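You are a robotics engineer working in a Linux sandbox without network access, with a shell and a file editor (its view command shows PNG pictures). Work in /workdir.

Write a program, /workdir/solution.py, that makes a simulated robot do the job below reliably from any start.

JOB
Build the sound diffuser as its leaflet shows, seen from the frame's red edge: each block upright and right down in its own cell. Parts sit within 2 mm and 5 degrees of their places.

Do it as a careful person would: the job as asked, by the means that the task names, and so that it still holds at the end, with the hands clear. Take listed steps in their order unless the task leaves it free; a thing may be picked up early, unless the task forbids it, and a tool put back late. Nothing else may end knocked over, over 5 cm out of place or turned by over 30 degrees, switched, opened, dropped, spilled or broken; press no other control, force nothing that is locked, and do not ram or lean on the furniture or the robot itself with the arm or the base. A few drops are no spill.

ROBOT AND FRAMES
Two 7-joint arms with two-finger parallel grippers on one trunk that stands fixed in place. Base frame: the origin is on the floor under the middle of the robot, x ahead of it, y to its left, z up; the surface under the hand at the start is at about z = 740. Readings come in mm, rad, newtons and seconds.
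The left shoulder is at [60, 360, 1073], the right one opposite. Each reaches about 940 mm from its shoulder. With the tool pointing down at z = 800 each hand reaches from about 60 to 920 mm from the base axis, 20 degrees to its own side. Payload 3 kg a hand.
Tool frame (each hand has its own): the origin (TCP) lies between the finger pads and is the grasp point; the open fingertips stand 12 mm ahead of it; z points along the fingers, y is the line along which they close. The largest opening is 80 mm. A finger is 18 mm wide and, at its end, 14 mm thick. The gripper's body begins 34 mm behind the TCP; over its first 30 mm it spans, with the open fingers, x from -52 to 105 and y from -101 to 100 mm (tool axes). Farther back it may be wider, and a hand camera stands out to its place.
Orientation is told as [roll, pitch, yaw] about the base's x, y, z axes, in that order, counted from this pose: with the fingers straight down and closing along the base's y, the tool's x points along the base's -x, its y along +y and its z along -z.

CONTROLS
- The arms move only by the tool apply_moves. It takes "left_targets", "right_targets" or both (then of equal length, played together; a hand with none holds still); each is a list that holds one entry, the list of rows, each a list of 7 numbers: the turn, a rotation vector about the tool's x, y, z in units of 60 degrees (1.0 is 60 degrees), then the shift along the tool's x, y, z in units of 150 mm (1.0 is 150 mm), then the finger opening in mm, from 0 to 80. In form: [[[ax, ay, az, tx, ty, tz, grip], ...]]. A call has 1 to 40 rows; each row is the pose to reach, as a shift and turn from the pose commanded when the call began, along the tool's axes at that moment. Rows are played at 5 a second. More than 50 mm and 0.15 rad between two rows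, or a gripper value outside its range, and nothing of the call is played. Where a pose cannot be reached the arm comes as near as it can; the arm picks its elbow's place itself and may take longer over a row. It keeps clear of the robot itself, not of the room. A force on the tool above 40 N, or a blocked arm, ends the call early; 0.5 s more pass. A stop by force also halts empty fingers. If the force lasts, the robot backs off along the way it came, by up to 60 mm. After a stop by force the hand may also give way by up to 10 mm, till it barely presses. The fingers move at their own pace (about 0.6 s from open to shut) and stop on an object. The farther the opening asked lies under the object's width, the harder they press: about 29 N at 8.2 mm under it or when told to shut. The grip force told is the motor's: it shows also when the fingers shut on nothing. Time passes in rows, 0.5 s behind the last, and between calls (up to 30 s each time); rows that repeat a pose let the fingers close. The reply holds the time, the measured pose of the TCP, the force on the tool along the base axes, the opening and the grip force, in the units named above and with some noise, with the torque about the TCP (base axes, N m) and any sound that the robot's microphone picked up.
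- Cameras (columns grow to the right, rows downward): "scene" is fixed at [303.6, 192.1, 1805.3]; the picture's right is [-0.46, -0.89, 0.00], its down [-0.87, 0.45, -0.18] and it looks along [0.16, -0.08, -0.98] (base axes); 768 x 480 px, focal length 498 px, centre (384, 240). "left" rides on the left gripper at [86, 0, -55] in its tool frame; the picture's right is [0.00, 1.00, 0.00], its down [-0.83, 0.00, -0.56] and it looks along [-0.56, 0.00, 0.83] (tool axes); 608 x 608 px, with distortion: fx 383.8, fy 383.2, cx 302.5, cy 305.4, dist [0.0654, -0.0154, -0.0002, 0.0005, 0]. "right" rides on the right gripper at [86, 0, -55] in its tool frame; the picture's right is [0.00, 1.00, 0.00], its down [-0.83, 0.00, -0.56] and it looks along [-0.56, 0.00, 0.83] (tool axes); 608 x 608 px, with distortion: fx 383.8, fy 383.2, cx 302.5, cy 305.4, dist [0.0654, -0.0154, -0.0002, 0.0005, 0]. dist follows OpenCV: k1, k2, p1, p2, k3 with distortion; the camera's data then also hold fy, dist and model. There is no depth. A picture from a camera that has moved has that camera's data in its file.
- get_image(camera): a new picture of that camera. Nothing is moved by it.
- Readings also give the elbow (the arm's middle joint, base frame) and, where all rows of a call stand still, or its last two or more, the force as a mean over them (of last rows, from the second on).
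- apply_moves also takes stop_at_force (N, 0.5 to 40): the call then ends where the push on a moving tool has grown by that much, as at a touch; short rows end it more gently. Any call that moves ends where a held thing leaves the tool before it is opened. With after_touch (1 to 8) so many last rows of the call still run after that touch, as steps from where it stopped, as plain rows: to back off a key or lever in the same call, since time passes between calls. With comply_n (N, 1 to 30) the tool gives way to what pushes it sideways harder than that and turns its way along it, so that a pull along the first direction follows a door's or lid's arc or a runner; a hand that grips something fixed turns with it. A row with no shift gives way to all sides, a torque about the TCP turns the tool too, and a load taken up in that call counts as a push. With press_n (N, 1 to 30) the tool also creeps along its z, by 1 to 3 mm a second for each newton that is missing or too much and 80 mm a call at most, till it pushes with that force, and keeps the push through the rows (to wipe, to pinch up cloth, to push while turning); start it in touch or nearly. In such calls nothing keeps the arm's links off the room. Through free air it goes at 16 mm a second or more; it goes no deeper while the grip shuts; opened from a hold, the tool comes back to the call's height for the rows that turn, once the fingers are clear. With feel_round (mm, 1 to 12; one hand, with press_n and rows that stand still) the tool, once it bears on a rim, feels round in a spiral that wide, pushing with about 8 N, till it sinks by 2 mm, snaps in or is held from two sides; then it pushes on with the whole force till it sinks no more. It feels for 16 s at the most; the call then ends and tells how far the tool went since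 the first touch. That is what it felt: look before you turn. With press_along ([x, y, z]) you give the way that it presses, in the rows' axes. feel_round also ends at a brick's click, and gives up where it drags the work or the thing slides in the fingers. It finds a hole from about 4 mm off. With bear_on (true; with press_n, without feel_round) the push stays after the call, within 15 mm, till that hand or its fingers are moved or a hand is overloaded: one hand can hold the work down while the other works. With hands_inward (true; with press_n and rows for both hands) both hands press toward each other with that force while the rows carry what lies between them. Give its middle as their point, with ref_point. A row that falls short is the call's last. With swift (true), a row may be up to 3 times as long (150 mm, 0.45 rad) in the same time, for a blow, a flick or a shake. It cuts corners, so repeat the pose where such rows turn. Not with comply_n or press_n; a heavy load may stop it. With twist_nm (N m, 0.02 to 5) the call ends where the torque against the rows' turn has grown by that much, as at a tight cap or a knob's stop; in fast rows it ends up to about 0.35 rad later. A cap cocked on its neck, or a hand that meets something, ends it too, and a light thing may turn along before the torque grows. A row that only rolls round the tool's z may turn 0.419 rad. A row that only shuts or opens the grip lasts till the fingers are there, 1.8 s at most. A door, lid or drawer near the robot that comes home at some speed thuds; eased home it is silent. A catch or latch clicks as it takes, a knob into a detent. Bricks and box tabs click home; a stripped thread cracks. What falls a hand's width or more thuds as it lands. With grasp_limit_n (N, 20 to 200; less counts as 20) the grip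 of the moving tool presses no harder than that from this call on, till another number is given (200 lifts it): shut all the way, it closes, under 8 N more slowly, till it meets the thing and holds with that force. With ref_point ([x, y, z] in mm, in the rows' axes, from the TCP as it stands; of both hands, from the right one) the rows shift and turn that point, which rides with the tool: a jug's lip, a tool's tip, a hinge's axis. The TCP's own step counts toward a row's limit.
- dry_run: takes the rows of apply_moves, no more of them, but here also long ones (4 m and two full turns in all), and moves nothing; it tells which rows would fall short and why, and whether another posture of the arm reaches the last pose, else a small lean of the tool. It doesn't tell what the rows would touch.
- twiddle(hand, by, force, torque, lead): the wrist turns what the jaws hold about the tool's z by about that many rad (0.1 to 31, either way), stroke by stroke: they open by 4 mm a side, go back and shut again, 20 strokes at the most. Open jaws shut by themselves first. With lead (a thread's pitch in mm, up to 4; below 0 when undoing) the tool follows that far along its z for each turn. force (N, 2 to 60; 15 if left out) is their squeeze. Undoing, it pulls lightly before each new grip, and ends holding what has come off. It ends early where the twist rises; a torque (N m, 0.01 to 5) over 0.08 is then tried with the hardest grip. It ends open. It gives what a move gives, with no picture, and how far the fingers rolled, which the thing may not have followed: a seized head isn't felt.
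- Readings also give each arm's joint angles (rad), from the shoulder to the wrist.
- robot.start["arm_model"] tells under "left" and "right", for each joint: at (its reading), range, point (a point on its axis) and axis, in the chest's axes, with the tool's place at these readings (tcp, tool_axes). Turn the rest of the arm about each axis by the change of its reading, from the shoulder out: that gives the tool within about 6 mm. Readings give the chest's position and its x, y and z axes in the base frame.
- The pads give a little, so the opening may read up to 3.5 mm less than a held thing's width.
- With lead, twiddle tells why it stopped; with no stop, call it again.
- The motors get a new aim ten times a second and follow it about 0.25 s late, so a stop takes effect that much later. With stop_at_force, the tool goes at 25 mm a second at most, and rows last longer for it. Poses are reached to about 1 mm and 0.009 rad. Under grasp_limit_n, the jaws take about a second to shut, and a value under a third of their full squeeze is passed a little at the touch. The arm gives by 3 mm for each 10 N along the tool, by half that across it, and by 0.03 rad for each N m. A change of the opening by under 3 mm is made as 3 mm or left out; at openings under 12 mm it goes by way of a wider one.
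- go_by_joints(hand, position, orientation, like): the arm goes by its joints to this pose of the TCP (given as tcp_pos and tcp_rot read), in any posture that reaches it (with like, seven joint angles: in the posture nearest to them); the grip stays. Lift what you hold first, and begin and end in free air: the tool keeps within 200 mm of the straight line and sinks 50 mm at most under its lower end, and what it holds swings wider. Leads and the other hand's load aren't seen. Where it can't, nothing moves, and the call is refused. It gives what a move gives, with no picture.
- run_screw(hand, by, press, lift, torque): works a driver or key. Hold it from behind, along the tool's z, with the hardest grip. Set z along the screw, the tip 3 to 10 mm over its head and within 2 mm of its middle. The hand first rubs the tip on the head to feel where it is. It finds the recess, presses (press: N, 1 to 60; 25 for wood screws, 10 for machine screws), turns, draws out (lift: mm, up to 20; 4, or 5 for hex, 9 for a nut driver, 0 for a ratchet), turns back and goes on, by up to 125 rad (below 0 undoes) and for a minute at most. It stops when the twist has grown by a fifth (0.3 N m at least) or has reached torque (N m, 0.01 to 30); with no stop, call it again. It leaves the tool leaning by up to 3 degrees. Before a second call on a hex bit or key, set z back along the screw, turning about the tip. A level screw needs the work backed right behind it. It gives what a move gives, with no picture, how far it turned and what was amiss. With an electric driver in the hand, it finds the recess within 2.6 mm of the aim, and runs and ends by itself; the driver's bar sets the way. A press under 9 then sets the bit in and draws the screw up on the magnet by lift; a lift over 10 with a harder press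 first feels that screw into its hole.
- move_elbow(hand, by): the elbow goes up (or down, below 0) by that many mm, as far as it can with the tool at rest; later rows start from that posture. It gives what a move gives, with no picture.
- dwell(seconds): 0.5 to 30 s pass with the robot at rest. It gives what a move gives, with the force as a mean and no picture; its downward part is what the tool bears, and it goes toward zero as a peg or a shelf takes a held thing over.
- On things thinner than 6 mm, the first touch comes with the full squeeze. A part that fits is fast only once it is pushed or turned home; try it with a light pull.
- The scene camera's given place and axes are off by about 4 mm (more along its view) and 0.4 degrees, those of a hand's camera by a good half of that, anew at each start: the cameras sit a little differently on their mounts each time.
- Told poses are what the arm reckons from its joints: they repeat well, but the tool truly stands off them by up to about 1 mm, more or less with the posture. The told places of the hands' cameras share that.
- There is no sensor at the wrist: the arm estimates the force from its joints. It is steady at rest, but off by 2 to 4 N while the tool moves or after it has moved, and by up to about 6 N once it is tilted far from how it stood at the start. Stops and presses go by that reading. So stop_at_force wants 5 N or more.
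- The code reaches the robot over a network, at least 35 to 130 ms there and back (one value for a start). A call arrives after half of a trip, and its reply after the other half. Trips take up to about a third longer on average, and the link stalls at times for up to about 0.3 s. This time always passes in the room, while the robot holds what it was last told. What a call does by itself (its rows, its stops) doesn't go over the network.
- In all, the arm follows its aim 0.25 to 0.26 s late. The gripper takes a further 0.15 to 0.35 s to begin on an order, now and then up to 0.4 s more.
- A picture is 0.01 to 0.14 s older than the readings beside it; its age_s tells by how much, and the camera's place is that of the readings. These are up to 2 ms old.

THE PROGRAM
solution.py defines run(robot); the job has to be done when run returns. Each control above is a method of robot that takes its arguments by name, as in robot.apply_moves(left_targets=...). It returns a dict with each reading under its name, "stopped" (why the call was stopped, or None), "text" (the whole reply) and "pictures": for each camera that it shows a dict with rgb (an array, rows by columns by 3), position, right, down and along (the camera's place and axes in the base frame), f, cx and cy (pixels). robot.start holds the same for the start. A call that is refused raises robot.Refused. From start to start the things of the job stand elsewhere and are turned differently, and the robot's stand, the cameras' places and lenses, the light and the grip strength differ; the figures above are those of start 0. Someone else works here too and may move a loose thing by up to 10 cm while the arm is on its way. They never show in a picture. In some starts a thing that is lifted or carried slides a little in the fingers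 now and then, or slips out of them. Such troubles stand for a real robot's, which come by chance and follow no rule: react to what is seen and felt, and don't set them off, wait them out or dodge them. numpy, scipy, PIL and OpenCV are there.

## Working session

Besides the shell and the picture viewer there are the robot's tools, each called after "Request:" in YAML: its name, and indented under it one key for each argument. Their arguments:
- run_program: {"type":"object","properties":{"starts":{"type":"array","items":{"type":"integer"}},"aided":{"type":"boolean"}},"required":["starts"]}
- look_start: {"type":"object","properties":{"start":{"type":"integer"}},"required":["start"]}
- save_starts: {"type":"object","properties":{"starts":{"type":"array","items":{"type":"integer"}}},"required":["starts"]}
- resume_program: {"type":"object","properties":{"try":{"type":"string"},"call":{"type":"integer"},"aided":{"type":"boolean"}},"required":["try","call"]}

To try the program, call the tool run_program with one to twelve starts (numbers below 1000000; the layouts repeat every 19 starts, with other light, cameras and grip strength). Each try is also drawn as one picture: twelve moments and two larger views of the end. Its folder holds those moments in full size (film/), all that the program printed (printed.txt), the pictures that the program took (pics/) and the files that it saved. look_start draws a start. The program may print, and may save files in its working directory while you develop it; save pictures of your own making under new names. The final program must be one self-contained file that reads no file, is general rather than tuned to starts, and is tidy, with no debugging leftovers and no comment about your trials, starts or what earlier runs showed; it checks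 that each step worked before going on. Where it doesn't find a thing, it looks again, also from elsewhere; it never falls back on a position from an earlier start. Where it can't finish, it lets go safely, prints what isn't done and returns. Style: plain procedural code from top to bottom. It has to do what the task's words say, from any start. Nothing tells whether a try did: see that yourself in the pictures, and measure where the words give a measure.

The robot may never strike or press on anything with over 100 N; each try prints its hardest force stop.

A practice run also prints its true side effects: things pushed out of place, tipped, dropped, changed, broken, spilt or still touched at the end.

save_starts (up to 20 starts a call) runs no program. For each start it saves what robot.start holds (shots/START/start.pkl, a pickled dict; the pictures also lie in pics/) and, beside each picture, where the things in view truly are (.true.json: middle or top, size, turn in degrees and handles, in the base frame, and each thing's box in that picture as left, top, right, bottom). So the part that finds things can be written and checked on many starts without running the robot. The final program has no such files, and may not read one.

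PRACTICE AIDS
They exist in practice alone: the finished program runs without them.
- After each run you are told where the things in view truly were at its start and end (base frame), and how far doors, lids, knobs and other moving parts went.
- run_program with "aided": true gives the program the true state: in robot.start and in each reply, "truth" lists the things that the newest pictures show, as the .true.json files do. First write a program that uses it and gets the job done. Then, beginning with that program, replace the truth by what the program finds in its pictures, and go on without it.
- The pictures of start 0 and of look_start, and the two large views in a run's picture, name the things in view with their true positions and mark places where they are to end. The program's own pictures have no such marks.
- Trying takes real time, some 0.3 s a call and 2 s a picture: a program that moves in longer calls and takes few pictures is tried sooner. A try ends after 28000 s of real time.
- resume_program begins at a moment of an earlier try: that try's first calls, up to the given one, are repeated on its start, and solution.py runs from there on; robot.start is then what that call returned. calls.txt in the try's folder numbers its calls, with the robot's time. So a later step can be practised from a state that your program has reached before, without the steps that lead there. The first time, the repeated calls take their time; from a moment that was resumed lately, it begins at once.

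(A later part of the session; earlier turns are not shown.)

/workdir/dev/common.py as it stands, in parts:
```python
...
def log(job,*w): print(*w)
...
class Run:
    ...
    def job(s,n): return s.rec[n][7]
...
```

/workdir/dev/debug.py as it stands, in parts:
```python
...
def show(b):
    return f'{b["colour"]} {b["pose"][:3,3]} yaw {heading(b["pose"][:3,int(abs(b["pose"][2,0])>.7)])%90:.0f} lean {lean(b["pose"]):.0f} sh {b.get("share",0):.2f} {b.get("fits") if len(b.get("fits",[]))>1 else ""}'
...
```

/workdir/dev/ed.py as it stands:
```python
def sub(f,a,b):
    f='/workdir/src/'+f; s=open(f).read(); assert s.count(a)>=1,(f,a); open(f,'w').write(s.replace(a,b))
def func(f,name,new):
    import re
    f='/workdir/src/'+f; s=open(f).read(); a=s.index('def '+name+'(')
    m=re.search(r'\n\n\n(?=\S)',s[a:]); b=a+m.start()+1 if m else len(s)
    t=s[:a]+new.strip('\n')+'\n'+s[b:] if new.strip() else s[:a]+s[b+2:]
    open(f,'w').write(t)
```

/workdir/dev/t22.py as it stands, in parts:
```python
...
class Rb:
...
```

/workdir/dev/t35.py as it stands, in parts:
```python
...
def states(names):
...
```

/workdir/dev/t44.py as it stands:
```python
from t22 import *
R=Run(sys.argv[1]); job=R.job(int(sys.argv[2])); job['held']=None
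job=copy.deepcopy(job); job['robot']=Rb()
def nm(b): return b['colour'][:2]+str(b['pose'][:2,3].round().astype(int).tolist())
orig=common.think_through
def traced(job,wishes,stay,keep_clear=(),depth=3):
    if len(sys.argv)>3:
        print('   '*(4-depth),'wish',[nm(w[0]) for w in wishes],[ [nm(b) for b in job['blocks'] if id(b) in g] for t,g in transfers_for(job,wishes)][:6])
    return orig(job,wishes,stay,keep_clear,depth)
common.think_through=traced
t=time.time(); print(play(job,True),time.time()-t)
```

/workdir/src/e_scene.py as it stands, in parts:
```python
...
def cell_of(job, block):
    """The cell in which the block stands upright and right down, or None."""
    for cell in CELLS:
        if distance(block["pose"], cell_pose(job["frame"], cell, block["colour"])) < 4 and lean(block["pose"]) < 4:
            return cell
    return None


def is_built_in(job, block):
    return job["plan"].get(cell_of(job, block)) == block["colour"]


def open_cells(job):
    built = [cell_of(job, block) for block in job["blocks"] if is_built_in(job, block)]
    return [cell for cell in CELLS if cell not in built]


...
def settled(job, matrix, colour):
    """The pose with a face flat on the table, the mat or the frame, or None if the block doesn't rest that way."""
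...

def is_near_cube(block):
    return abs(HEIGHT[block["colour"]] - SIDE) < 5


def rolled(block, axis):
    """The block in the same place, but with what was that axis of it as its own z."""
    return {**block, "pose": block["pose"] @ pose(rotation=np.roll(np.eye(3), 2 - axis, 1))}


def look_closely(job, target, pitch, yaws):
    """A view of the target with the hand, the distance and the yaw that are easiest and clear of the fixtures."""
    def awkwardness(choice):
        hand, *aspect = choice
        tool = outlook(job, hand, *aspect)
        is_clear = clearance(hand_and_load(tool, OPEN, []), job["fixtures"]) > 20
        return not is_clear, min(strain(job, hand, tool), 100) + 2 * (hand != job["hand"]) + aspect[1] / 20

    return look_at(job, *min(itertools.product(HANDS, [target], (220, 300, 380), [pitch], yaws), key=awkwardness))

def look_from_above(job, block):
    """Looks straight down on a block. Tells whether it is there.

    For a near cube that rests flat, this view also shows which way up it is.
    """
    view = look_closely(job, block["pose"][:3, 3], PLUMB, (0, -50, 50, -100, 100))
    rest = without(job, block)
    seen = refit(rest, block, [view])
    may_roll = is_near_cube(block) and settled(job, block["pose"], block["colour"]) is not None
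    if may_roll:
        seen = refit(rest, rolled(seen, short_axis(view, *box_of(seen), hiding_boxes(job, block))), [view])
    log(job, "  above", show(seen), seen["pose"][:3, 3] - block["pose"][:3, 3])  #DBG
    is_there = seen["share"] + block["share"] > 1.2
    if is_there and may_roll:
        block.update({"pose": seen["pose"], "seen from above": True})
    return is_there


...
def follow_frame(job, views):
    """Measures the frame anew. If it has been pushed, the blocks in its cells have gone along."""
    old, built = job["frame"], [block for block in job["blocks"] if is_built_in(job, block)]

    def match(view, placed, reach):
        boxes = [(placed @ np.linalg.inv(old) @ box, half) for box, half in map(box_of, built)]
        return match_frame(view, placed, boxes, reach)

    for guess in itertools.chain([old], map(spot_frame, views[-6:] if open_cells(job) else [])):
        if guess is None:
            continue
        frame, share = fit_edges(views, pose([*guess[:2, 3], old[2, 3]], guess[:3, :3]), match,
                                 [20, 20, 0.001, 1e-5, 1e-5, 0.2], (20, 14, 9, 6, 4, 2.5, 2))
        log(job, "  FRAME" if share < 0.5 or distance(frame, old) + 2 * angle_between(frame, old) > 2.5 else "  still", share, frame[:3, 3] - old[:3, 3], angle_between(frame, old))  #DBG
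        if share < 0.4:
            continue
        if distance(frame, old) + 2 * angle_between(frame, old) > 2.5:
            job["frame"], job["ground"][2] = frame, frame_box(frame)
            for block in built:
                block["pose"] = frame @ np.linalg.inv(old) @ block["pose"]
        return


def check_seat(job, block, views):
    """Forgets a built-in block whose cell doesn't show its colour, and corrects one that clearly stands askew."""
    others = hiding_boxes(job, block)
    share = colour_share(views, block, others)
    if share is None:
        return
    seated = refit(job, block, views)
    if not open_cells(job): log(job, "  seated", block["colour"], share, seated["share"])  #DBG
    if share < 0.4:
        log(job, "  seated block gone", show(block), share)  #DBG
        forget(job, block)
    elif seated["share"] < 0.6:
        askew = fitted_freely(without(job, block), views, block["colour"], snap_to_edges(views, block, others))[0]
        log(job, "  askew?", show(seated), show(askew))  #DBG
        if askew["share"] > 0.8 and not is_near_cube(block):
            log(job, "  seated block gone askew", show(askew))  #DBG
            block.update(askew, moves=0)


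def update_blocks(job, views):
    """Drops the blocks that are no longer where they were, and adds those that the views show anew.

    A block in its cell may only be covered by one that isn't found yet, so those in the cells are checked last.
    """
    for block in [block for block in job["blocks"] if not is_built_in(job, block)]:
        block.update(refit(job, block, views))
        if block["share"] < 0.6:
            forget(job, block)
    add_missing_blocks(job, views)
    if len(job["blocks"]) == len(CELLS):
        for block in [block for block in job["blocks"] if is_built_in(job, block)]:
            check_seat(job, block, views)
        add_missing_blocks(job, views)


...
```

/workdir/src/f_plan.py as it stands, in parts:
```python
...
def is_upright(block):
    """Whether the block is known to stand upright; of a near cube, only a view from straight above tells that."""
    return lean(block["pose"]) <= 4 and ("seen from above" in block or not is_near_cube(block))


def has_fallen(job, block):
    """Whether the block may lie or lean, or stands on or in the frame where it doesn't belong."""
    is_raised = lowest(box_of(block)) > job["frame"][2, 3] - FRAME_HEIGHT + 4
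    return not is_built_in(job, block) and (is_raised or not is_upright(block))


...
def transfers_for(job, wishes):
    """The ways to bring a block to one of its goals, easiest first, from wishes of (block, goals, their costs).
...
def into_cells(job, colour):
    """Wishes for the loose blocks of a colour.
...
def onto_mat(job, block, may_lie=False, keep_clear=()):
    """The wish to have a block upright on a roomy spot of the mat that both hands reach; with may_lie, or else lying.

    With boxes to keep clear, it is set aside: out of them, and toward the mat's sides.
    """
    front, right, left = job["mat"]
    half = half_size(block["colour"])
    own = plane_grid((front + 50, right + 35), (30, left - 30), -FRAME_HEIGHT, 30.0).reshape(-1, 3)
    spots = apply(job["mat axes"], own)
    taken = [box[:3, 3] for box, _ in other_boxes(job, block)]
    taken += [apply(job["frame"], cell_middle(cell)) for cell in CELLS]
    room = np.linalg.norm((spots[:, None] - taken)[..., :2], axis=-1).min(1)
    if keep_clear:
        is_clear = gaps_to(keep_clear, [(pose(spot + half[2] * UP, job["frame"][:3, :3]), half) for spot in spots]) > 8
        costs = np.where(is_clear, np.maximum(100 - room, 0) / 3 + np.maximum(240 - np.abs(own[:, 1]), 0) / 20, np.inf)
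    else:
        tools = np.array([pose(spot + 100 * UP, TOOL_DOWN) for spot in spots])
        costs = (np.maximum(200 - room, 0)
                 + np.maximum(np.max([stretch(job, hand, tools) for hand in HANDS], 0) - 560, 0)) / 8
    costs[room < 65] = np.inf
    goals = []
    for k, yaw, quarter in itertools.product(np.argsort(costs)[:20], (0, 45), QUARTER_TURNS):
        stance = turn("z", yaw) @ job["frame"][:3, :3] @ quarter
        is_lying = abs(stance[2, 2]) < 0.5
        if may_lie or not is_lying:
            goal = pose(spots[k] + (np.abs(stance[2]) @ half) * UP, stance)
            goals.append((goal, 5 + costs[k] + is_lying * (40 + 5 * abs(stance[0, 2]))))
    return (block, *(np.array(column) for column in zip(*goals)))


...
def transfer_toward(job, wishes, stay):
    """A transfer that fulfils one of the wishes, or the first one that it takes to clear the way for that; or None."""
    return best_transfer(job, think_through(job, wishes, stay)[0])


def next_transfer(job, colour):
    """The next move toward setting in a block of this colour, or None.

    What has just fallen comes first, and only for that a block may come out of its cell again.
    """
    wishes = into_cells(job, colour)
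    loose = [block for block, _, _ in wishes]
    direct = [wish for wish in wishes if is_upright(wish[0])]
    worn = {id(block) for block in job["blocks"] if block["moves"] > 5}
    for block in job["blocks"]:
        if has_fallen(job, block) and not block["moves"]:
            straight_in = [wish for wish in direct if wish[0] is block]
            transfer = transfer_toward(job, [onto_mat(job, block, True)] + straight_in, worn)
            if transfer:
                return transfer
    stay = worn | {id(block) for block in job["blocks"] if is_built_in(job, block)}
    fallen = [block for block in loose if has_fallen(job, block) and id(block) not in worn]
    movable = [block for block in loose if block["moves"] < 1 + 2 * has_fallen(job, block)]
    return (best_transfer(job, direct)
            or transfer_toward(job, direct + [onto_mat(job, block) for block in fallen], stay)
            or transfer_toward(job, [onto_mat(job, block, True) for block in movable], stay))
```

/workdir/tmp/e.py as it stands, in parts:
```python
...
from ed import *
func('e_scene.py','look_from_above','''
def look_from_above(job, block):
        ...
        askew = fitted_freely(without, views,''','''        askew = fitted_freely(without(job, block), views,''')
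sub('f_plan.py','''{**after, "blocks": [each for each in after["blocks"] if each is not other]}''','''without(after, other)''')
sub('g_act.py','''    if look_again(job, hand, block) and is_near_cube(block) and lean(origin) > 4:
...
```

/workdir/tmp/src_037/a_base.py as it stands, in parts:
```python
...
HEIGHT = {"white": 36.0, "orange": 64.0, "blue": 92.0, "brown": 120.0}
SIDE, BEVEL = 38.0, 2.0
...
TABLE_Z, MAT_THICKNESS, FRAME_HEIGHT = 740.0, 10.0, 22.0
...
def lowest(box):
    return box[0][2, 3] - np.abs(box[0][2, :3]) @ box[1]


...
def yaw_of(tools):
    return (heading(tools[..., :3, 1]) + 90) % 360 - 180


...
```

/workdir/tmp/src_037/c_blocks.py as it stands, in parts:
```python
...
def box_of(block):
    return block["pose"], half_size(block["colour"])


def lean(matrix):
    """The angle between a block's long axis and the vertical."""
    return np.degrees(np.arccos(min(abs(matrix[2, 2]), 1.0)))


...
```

```bash
cd /workdir/dev; OMP_NUM_THREADS=1 python3 - <<'E'
from t22 import *
R=Run('039_start74'); tag,n,job,more=R.states[-1]; job['robot']=Rb()
def nm(b): return b['colour'][:2]+str(cell_of(job,b) or b['pose'][:2,3].round().astype(int).tolist())
print([ (nm(b),b['moves']) for b in job['blocks']], len(job['failed']))
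w=into_cells(job,'white'); print([show(x[0]) for x in w], is_upright(w[0][0]))
for t,g in itertools.islice(transfers_for(job,w),8): print(t[0],t[2][:3,3],yaw_of(t[3]@t[2]),lean(t[2]),[nm(b) for b in job['blocks'] if id(b) in g])
E
cat ../tmp/tt2.out; cat ../tmp/p1.txt ../tmp/p2.txt | cut -c1-150
```

```text
[('bl(0, 0)', 1), ('bl[486, 87]', 2), ('or(1, 0)', 1), ('br[635, -333]', 2), ('or(0, 1)', 1), ('br[576, 148]', 4), ('br[487, -363]', 2), ('br(0, 5)', 1), ('bl[666, 207]', 2), ('or(0, 4)', 1), ('bl[486, 208]', 2), ('or(2, 2)', 1), ('or(1, 5)', 1), ('bl(2, 5)', 1), ('wh(2, 0)', 1), ('wh(0, 2)', 1), ('wh(2, 4)', 1), ('wh[491, -122]', 1)] 0
['white [ 491.32 -122.02  768.89] yaw 90 lean 0 sh 0.63 '] True
right [ 0.  0. 11.] 0.009721938111908912 0.0 ['or(0, 1)', 'br(0, 5)', 'or(0, 4)', 'or(2, 2)', 'or(1, 5)', 'bl(2, 5)']
left [ 0.  0. 11.] 0.009721938111908912 8.000000000000027 ['or(0, 1)', 'br(0, 5)', 'or(0, 4)', 'or(1, 5)', 'bl(2, 5)']
right [ 0.  0. 11.] 90.00972193811191 0.0 ['bl(0, 0)', 'or(1, 0)', 'or(0, 1)', 'or(0, 4)', 'or(2, 2)']
left [ 0.  0. 11.] -89.99027806188808 0.0 ['br(0, 5)', 'or(0, 4)', 'or(2, 2)', 'or(1, 5)', 'bl(2, 5)']
right [ 0.  0. 11.] 0.009721938111908912 8.000000000000027 ['br(0, 5)', 'or(2, 2)', 'or(1, 5)', 'bl(2, 5)']
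left [ 0.  0. 11.] -89.99027806188808 8.000000000000027 ['br(0, 5)', 'or(0, 4)', 'or(1, 5)', 'bl(2, 5)']
right [ 0.  0. 11.] 90.00972193811191 8.000000000000027 ['br(0, 5)', 'or(0, 4)']
right [ 0.  0. 11.] 90.00972193811191 8.000000000000027 ['bl(0, 0)', 'or(1, 0)', 'or(0, 1)', 'or(2, 2)']
77 start12 19 -1 [('brmtilt86', [117.0, -137.0, -6.0])] 0s
144 start13 16 -1 [('brmtilt84', [126.0, 42.0, 1.0])] 33s
145 start13 16 -1 [('brmtilt89', [137.0, 41.0, -8.0])] 33s
182 start14 6 -1 [('ormtilt89', [28.0, 155.0, 5.0])] 11s
198 start14 10 -1 [('blmtilt85', [104.0, -122.0, -2.0])] 6s
206 start14 12 -1 [('blmtilt88', [114.0, -79.0, -5.0])] 2s
212 start14 14 -1 [('brmtilt89', [103.0, 6.0, 4.0])] 12s
69 start15 17 -1 [('brmtilt89', [134.0, 28.0, -8.0])] 3s
71 start15 17 -1 [('brmtilt89', [124.0, -1.0, -8.0])] 5s
116 _start3 10 -1 [('blmtilt88', [116.0, -209.0, -7.0])] 8s
147 _start3 17 -1 [('brmtilt87', [0.0, -339.0, -7.0]), ('brmflat90', [136.0, -209.0, -13.0])] 40s
192 _start9 10 -1 [('blFtilt86', [0.0, -32.0, 53.0])] 23s
193 _start9 10 -1 [('blFtilt85', [0.0, -33.0, 53.0])] 21s
206 _start9 13 -1 [('blmflat90', [131.0, 78.0, -13.0])] 2s
208 _start9 14 -1 [('blmtilt89', [127.0, 37.0, -6.0])] 1s
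213 _start9 15 -1 [('brmtilt87', [109.0, -155.0, -4.0])] 6s
```

```bash
cd /workdir/dev; python3 - <<'E'
from ed import *
func('f_plan.py','is_upright','')
func('f_plan.py','has_fallen','''
def has_fallen(job, block):
    """Whether the block may lie or lean, or stands on or in the frame where it doesn't belong."""
    return not is_built_in(job, block) and (is_raised(job, block) or not is_upright(block))
''')
func('e_scene.py','is_built_in','''
def is_near_cube(block):
    return abs(HEIGHT[block["colour"]] - SIDE) < 5


def is_upright(block):
    """Whether the block is known to stand upright; of a near cube, only a view from straight above tells that."""
    return lean(block["pose"]) <= 4 and ("seen from above" in block or not is_near_cube(block))


def is_raised(job, block):
    """Whether the block is off the mat and the table."""
    return lowest(box_of(block)) > job["frame"][2, 3] - FRAME_HEIGHT + 4


def is_built_in(job, block):
    return is_upright(block) and job["plan"].get(cell_of(job, block)) == block["colour"]
''')
sub('e_scene.py','''def is_near_cube(block):
    return abs(HEIGHT[block["colour"]] - SIDE) < 5


def rolled''','def rolled')
sub('e_scene.py','''    For a near cube that rests flat, this view also shows which way up it is.
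''','''    For a near cube that rests flat on the mat or the table, this view also shows which way up it is.
''')
sub('e_scene.py','''    may_roll = is_near_cube(block) and settled(job, block["pose"], block["colour"]) is not None
''','''    is_flat = settled(job, block["pose"], block["colour"]) is not None
    may_roll = is_near_cube(block) and is_flat and not is_raised(job, block)
''')
sub('e_scene.py','''    if share < 0.4:
        log(job, "  seated block gone"''','''    if share < 0.35:
        log(job, "  seated block gone"''')
sub('e_scene.py','if askew["share"] > 0.8 and not is_near_cube(block):','if askew["share"] > 0.8:')
sub('e_scene.py','''    A block in its cell may only be covered by one that isn't found yet, so those in the cells are checked last.
''','''    A block in its cell may only be covered by one that isn't found yet, so those in the cells are checked last.
    The white ones are left out: they sit too low to be knocked, and down in the shade they look like an empty cell.
''')
sub('e_scene.py','''        for block in [block for block in job["blocks"] if is_built_in(job, block)]:
            check_seat''','''        for block in [block for block in job["blocks"] if is_built_in(job, block) and block["colour"] != "white"]:
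            check_seat''')
sub('f_plan.py','''    What has just fallen comes first, and only for that a block may come out of its cell again.
''','''    What has just fallen comes first. Only for that, or if nothing else helps, a block may come out of its cell again.
''')
sub('f_plan.py','''for block in movable], stay))''','''for block in movable], stay)
            or transfer_toward(job, direct, worn))''')
E
grep -c "def is_near_cube" ../src/*.py; OMP_NUM_THREADS=1 python3 - <<'E'
from t22 import *
R=Run('039_start74'); tag,n,job,more=R.states[-1]; job['robot']=Rb()
for _ in range(30):
    wanted={job['plan'][c] for c in open_cells(job)}
    if not wanted: break
    colour=next(c for c in HEIGHT if c in wanted); t=time.time(); tr=next_transfer(job,colour)
    if tr is None: print('none'); break
    h,b,g,goal=tr; print(h,colour,b['colour'],cell_of(job,b),'->',cell_of(job,{**b,'pose':goal}) or goal[:3,3].round(),'%.0fs'%(time.time()-t)); b['pose']=goal; b['moves']+=1; job['hand']=h
E
```

```text
../src/a_base.py:0
../src/b_frame.py:0
../src/c_blocks.py:0
../src/d_leaflet.py:0
../src/e_scene.py:1
../src/f_plan.py:0
../src/g_act.py:0
../src/h_run.py:0
right white blue (0, 0) -> [ 546. -273.  797.] 4s
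right white white None -> (1, 3) 2s
right blue blue None -> (2, 1) 2s
right blue blue None -> (0, 0) 2s
right blue blue None -> (0, 3) 2s
left blue blue None -> (1, 2) 3s
left brown brown None -> (1, 4) 2s
right brown brown None -> (2, 3) 3s
right brown brown None -> (1, 1) 2s
```

```bash
cd /workdir; python3 - <<'E'
import glob,re,collections,numpy as np
np.set_printoptions(precision=2,suppress=True,linewidth=200)
D=collections.defaultdict(list)
for f in sorted(glob.glob('runs/03[5-9]_*/log.txt')):
    name=f.split('/')[1]; L=open(f).read().splitlines(); nlook=0; offs=0; lf=0
    for i,l in enumerate(L):
        w=l.split()
        if 'TRANSFER' in l: nlook=0; offs=0; stage='take'; incell=bool(re.search(r'to \(\d, \d\)',l))
        if ' grip ' in l: stage='held'; D['grip'].append((float(w[3]),name)); D['-grip'].append((-float(w[3]),name))
        if ' look ' in l:
            sh=float(re.search(r'sh (-?[\d.]+)',l)[1]); D['look '+('after' if stage=='held' else 'first' if nlook==0 else 'between')].append((sh,name+' '+w[1]+' '+w[3])); nlook+=1
            if stage=='take': D['-nlook'].append((-nlook,name))
        if 'calibrated' in l: D['cal'].append((float(w[-1]),name))
        if ' still ' in l or ('FRAME' in l and 'loosen' not in l): D['frame share'].append((float(w[3]),name+' '+w[1]+' '+w[2]))
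        if ' found ' in l: D['found '+w[3]].append((float(re.search(r'sh (-?[\d.]+)',l)[1]),name+' '+w[1]))
        if ' above ' in l: D['above'].append((float(re.search(r'sh (-?[\d.]+)',l)[1]),name+' '+w[1]))
        if ' seated ' in l and 'gone' not in l and w[3]!='white': D['seat edges'].append((float(w[5]),name+' '+w[3]))
        if ' down ' in l:
            z=float(re.search(r'\[(.*?)\]',l)[1].split()[2]); offs+=1
            D['-downs'].append((-offs,name))
            if incell and z<=2: D['-seat z'].append((-z,name+' '+w[1])); D['seat z'].append((z,name+' '+w[1]))
            elif incell: D['rim z'].append((z,name+' '+w[1]))
        if ' leaflet ' in l: lf+=1
        for key in ('askew','FALLBACK','UNWOUND','hidden','loosen','settling','dry run'):
            if key in l: D['n '+key].append((0,name+' '+w[1]))
    D['-leaflet'].append((-lf,name))
for k,v in sorted(D.items()): v.sort(); print(k,len(v),'|',' '.join(f'{a:g}:{b[1:3]+b[9:]}' for a,b in v[:7]))
E
cat tmp/tt2.out | tail -3
```

```text
-downs 967 | -14:3666 -13:3666 -12:3666 -11:3666 -10:3666 -9:3666 -8:3666
-grip 919 | -38.4:3666 -38:3552 -38:3552 -38:3552 -38:3552 -38:3552 -38:3552
-leaflet 44 | -3:3660 -3:3664 -2:3543 -2:3544 -2:3545 -2:3546 -2:3548
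-nlook 1870 | -3:3543 -3:3552 -3:3654 -3:3654 -3:3656 -3:3666 -3:3666
-seat z 781 | -1.3:38133 p32 -1:3666 p91 -0.6:3546 p44 -0.5:3544 p123 -0.5:3544 p72 -0.5:3664 p71 -0.5:3785 p70
above 214 | -0.6:3552 p40 -0.6:3666 p36 -0.6:3666 p70 -0.6:3666 p87 -0.6:3974 p132 0.34:3552 p144 0.6:38133 p21
cal 88 | 0.94:3543 0.94:3544 0.94:3546 0.94:3552 0.94:3658 0.94:3663 0.94:3975
found blue 237 | 0.78:3977 p17 0.79:3978 p17 0.8:3548 p17 0.81:3543 p17 0.81:3768 p17 0.82:39190 p17 0.83:3548 p17
found brown 183 | 0.64:3552 p161 0.77:39190 p17 0.79:39190 p17 0.8:3767 p17 0.81:3795 p17 0.81:3978 p17 0.82:3785 p17
found orange 241 | 0.78:3660 p18 0.8:3544 p17 0.8:3662 p17 0.8:3769 p17 0.81:39171 p17 0.81:3977 p17 0.82:3550 p17
found white 188 | 0.61:39133 p21 0.62:39171 p21 0.65:3776 p21 0.65:38133 p21 0.65:3971 p21 0.66:3795 p21 0.67:39190 p21
frame share 153 | 0.86:3767 p103 still 0.86:3795 p32 still 0.89:3544 p138 still 0.89:3552 p160 still 0.89:3552 p32 still 0.9:3545 p17 still 0.9:3785 p17 still
grip 919 | 35.4:39171 35.4:39190 35.5:3795 35.5:3795 35.6:3776 35.6:38114 35.6:38152
look after 872 | 0.5:3552 p107 orange 0.56:3795 p122 orange 0.59:3543 p99 brown 0.61:3666 p69 white 0.61:3977 p77 orange 0.62:3548 p118 brown 0.63:3974 p169 white
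look between 939 | -0.46:3658 p50 orange -0.45:3551 p53 orange -0.44:3769 p23 white -0.43:3546 p23 white -0.36:3660 p29 white -0.35:39171 p29 white -0.18:3656 p23 white
look first 931 | 0.49:38133 p22 white 0.59:3666 p22 white 0.6:3552 p179 blue 0.61:3545 p119 brown 0.61:3552 p199 brown 0.61:3776 p192 brown 0.61:39190 p128 brown
n FALLBACK 4 | 0:3666 p26 0:3666 p29 0:3666 p32 0:3978 p92
n askew 5 | 0:3548 p129 0:3666 p176 0:37104 p161 0:3767 p103 0:3768 p120
n dry run 51 | 0:3544 p46 0:3544 p46 0:3544 p46 0:3544 p46 0:3544 p51 0:3544 p51 0:3544 p51
n hidden 6 | 0:3544 p70 0:3552 p183 0:3663 p70 0:37104 p81 0:3767 p105 0:3795 p198
n settling 314 | 0:3544 p124 0:3544 p135 0:3545 p124 0:3545 p126 0:3545 p127 0:3545 p127 0:3545 p139
rim z 78 | 4.2:3978 p31 4.2:3978 p31 10.9:38133 p37 11.1:3769 p82 11.3:3769 p81 11.5:3552 p59 11.5:38114 p52
seat edges 587 | 0.55:3768 orange 0.68:3977 brown 0.68:3977 orange 0.7:3666 brown 0.71:3544 brown 0.71:3551 orange 0.72:3549 orange
seat z 781 | -1:3974 p30 -0.9:3553 p123 -0.9:38152 p127 -0.8:3544 p30 -0.8:3550 p104 -0.8:3550 p63 -0.8:3776 p190
```

```bash
cd /workdir; grep -h "askew" runs/03[5-9]*/log.txt | cut -c1-200; echo; grep -E " p(2[5-9]|3[0-4]) " runs/039_start78/log.txt | cut -c1-170; echo; grep -E " p(8[7-9]|9[0-5]) " runs/039_start78/log.txt | cut -c1-170
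```

```text
 676.4 p129   askew? orange [563.  -51.5 791.4] yaw 2 lean 0 sh 0.58  orange [549.2 -54.  809. ] yaw 5 lean 9 sh 0.69 
 928.3 p176   askew? white [ 665.6 -107.9  777.6] yaw 89 lean 0 sh 0.53  white [ 664.6 -108.3  779.5] yaw 89 lean 3 sh 0.70 
 886.0 p161   askew? white [710.  -66.6 778. ] yaw 1 lean 0 sh 0.00  white [714.5 -64.8 775.4] yaw 89 lean 28 sh 0.28 
 534.5 p103   askew? white [ 558.  -136.3  777.3] yaw 88 lean 0 sh 0.55  white [ 558.  -129.8  785.3] yaw 4 lean 22 sh 0.02 
 679.6 p120   askew? orange [ 709.7 -149.9  791.2] yaw 3 lean 0 sh 0.55  orange [ 707.7 -148.6  791.4] yaw 88 lean 4 sh 0.78 

  93.1 p25    hold 1.0  1.0 0 0 [ 0. -0.  0.] [ 0. -0.  0.]
  93.1 p25    frame 0.88 [-0.1 -0.   0.2] (0, 0)
  94.5 p25      line up [ 0.1 -0.3  0. ]
  96.9 p25  move ended left stopped in row 9 (left hand): the force on the tool changed by as much as w [-0.4  0.3  8.9] 0.19
  96.9 p25    down [-0.4  0.3 -0.1] [1.2, -2.0, 2.8]
  99.4 p26    look white [472.3 -51.2 778. ] yaw 89 lean 0 sh 0.83  [-1.3 -0.1  0. ]
 105.3 p26  TRANSFER right white [325.2  80.  769. ] yaw 85 lean 0 sh 0.79  grasp [ 0.  0. 11.] yaw 85 tilt 0 to (1, 3) 0
 109.7 p27    look white [324.8  79.2 769. ] yaw 85 lean 0 sh 1.00  [-0.3 -0.8  0. ]
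 115.5 p28    look white [324.9  79.7 769.1] yaw 85 lean 0 sh 0.94  [0.1 0.4 0. ]
 117.3 p28    grip 37.4 36.7 [0.3 0.2 0.4]
 124.2 p29    hold 0.92  0.97 0 0 [0.1 0.2 0. ] [0.  0.6 0. ]
 128.3 p30    hold 1.0  0.97 0 0 [0.1 0.1 0. ] [ 0.   0.4 -0. ]
 128.3 p30    frame 0.84 [-0.   0.2  0.3] (0, 0)
 129.8 p30      line up [-0.3 -0.2 -0. ]
 131.2 p30  move ended right stopped in row 4 (right hand): the force on the tool changed by as much as  [ 0.3  0.3 20.6] 0.04
 131.2 p30    down [ 0.3  0.3 11.6] [0.5, 2.3, 1.2]
 133.1 p31    hold 0.97  0.97 0 0 [ 0. -0.  0.] [ 0.   0.1 -0. ]
 133.1 p31    frame 0.86 [-0.1  0.1  0.3] (0, 0)
 134.5 p31      line up [-0.1  0.1 -0. ]
 136.5 p31  move ended right stopped in row 7 (right hand): the force on the tool changed by as much as  [ 0.4 -0.1 13.2] 0.06
 136.5 p31    down [ 0.4 -0.1  4.2] [-0.8, 1.5, 2.6]
 137.7 p31  move ended right stopped in row 3 (right hand): the force on the tool changed by as much as  [-0.   0.1 13.2] 0.0
 137.7 p31    down [0.4 0.  4.2] [-1.2, 1.6, 2.8]
 139.8 p32    hold 0.36 SLID 1.0 0 5 [ 0.2 -0.   4.3] [0.  0.4 0.1]
 139.8 p32    frame 0.85 [-0.1  0.4  0.3] (-1.1, 0)
 141.4 p32      line up [ 0.2 -0.1  0. ]
 143.6 p32  move ended right stopped in row 8 (right hand): the force on the tool changed by as much as  [ 0.3 -0.4  8.7] 0.07
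 143.6 p32    down [-0.8 -0.5 -0.3] [-0.5, 1.6, 1.5]
 146.1 p33    look white [514.9  -8.7 778. ] yaw 90 lean 0 sh 0.97  [-0.9  0.2  0. ]
 146.1 p33  TRANSFER right white [290.2 247.9 769. ] yaw 74 lean 0 sh 0.74  grasp [ 0.  0. 11.] yaw -16 tilt 8 to (2, 4) 0
 150.6 p34    look white [289.5 248.4 769. ] yaw 74 lean 0 sh 0.92  [-0.7  0.5  0. ]

 482.5 p87    elbow right [-133.9, -454.9, 1318.1] [-66.2, -319.9, 1372.1] None [-0.7 -0.2  0.1]
 489.3 p90    still 0.95 [-0.1 -0.2  0. ] 0.01
 489.3 p90    found blue [419.7 174.3 770. ] yaw 88 lean 90 sh 0.83  True
 489.3 p90  survey 9 {'white': 0, 'orange': 0, 'blue': 0, 'brown': 0}
 510.3 p90  dry run right [384.7 175.6 777. ] [331.2 172.2 832. ] right hand would fall short: row 10 (row 10: the arm would meet the other arm; short by 4.0 mm and 0.175
 510.3 p90  dry run right [384.7 175.6 777. ] [331.2 202.2 832. ] right hand would fall short: row 10, 11 (row 10: the arm would meet the other arm; short by 20.0 mm and 
 510.3 p90  TRANSFER right blue [419.7 174.3 770. ] yaw 88 lean 90 sh 0.83  grasp [ -7.   0. -35.] yaw -2 tilt 60 to (array([336.1, 137.2, 797. ]), 0) 135
 517.9 p91    look blue [419.  174.4 770. ] yaw 88 lean 90 sh 0.72  [-0.7  0.1  0. ]
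 524.4 p92    look blue [419.7 174.4 770. ] yaw 88 lean 90 sh 0.93  [ 0.8 -0.  -0. ]
 525.9 p92    grip 37.8 37.0 [-0.2 -0.3  0.8]
 534.8 p92  settling right [ 3.2 -0.  -2.7]
 536.1 p92  move ended right  [ 3.4 -0.  -2.8] 13.45
 536.1 p92  dry run right [330.7 172.6 832.6] [330.7 172.6 832.6] right hand would fall short: row 2, 3, 4 (row 2: the arm would meet the other arm; short by 15.0 mm and 
 536.1 p92  dry run right [330.8 202.6 832.6] [330.8 202.6 832.6] right hand would fall short: row 2, 3, 4 (row 2: the arm would meet the other arm; short by 30.0 mm and 
 536.1 p92    FALLBACK True [335.7 -72.8 797. ] 0.0
 541.8 p92  move ended right stopped in row 13 (right hand): the held thing left the tool; the commanded [ 7.7 39.1  3.5] 13.6
 545.0 p92    elbow right [-89.0, -97.8, 1199.0] [94.1, -178.0, 1342.0] None [ 0.  -0.5 -0. ]
 557.2 p95    elbow right [150.1, -451.0, 1373.9] [118.1, -407.9, 1391.1] None [-0.5 -0.7 -0.3]
```

```bash
cd /workdir/dev; python3 - <<'E'
from ed import *
sub('e_scene.py','if askew["share"] > 0.8:','if askew["share"] > max(seated["share"] + 0.3, 0.8):')
sub('f_plan.py','goals.append((goal, 5 + costs[k] + is_lying','goals.append((goal, 5 + costs[k] + yaw / 3 + is_lying')
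E
sed -n '/^def onto_mat/,/^def spare_place/p' ../src/f_plan.py; export OMP_NUM_THREADS=1; python3 t44.py 037_start76 22 | cut -c1-200; while pgrep -f t22.py >/dev/null; do sleep 10; [ $((++n)) -gt 48 ] && break; done; tail -qn1 ../tmp/p1.txt ../tmp/p2.txt | cut -c1-250
```

```text
def onto_mat(job, block, may_lie=False, keep_clear=()):
    """The wish to have a block upright on a roomy spot of the mat that both hands reach; with may_lie, or else lying.

    With boxes to keep clear, it is set aside: out of them, and toward the mat's sides.
    """
    front, right, left = job["mat"]
    half = half_size(block["colour"])
    own = plane_grid((front + 50, right + 35), (30, left - 30), -FRAME_HEIGHT, 30.0).reshape(-1, 3)
    spots = apply(job["mat axes"], own)
    taken = [box[:3, 3] for box, _ in other_boxes(job, block)]
    taken += [apply(job["frame"], cell_middle(cell)) for cell in CELLS]
    room = np.linalg.norm((spots[:, None] - taken)[..., :2], axis=-1).min(1)
    if keep_clear:
        is_clear = gaps_to(keep_clear, [(pose(spot + half[2] * UP, job["frame"][:3, :3]), half) for spot in spots]) > 8
        costs = np.where(is_clear, np.maximum(100 - room, 0) / 3 + np.maximum(240 - np.abs(own[:, 1]), 0) / 20, np.inf)
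    else:
        tools = np.array([pose(spot + 100 * UP, TOOL_DOWN) for spot in spots])
        costs = (np.maximum(200 - room, 0)
                 + np.maximum(np.max([stretch(job, hand, tools) for hand in HANDS], 0) - 560, 0)) / 8
    costs[room < 65] = np.inf
    goals = []
    for k, yaw, quarter in itertools.product(np.argsort(costs)[:20], (0, 45), QUARTER_TURNS):
        stance = turn("z", yaw) @ job["frame"][:3, :3] @ quarter
        is_lying = abs(stance[2, 2]) < 0.5
        if may_lie or not is_lying:
            goal = pose(spots[k] + (np.abs(stance[2]) @ half) * UP, stance)
            goals.append((goal, 5 + costs[k] + yaw / 3 + is_lying * (40 + 5 * abs(stance[0, 2]))))
    return (block, *(np.array(column) for column in zip(*goals)))


def spare_place(job, hand, block, hold):
r:wh/whmflat89 g[7. 0. 0.] t0>0 y81>0 (array([417., -42., 769.]), np.float64(90.0))
r:wh/whmflat0 g[ 0.  0. 11.] t0>0 y5>0 (0, 2)
r:wh/whmflat0 g[ 0.  0. 11.] t0>0 y67>90 (2, 4)
r:wh/whmflat0 g[ 0.  0. 16.] t0>0 y0>0 (1, 3)
l:wh/whmflat90 g[14.  0. 14.] t30>60 y-90>-135 (array([387., -72., 768.]), np.float64(0.0))
5 11.4468514919281
255 [(-1, 10), (1, 138), (2, 36), (3, 20), (4, 22), (5, 13), (6, 10), (7, 1), (8, 4), (11, 1)] 77 144 145 182 198 206 212 287 294 295
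262 [(-1, 13), (1, 149), (2, 43), (3, 15), (4, 17), (5, 10), (6, 12), (7, 3)] 69 71 116 147 192 193 206 208 213 275 280 282 284
```

```bash
cd /workdir/dev; python3 - <<'E'
from ed import *
sub('f_plan.py','''    With boxes to keep clear, it is set aside: out of them, and toward the mat's sides.
''','''    It goes square to the frame, or diagonally where the hand needs that. With boxes to keep clear, it is set aside:
    out of them, and toward the mat's sides.
''')
E
cd ..; dev/build.sh; rm -rf tmp/src_040; cp -r src tmp/src_040
```

```text
1685 solution.py
```

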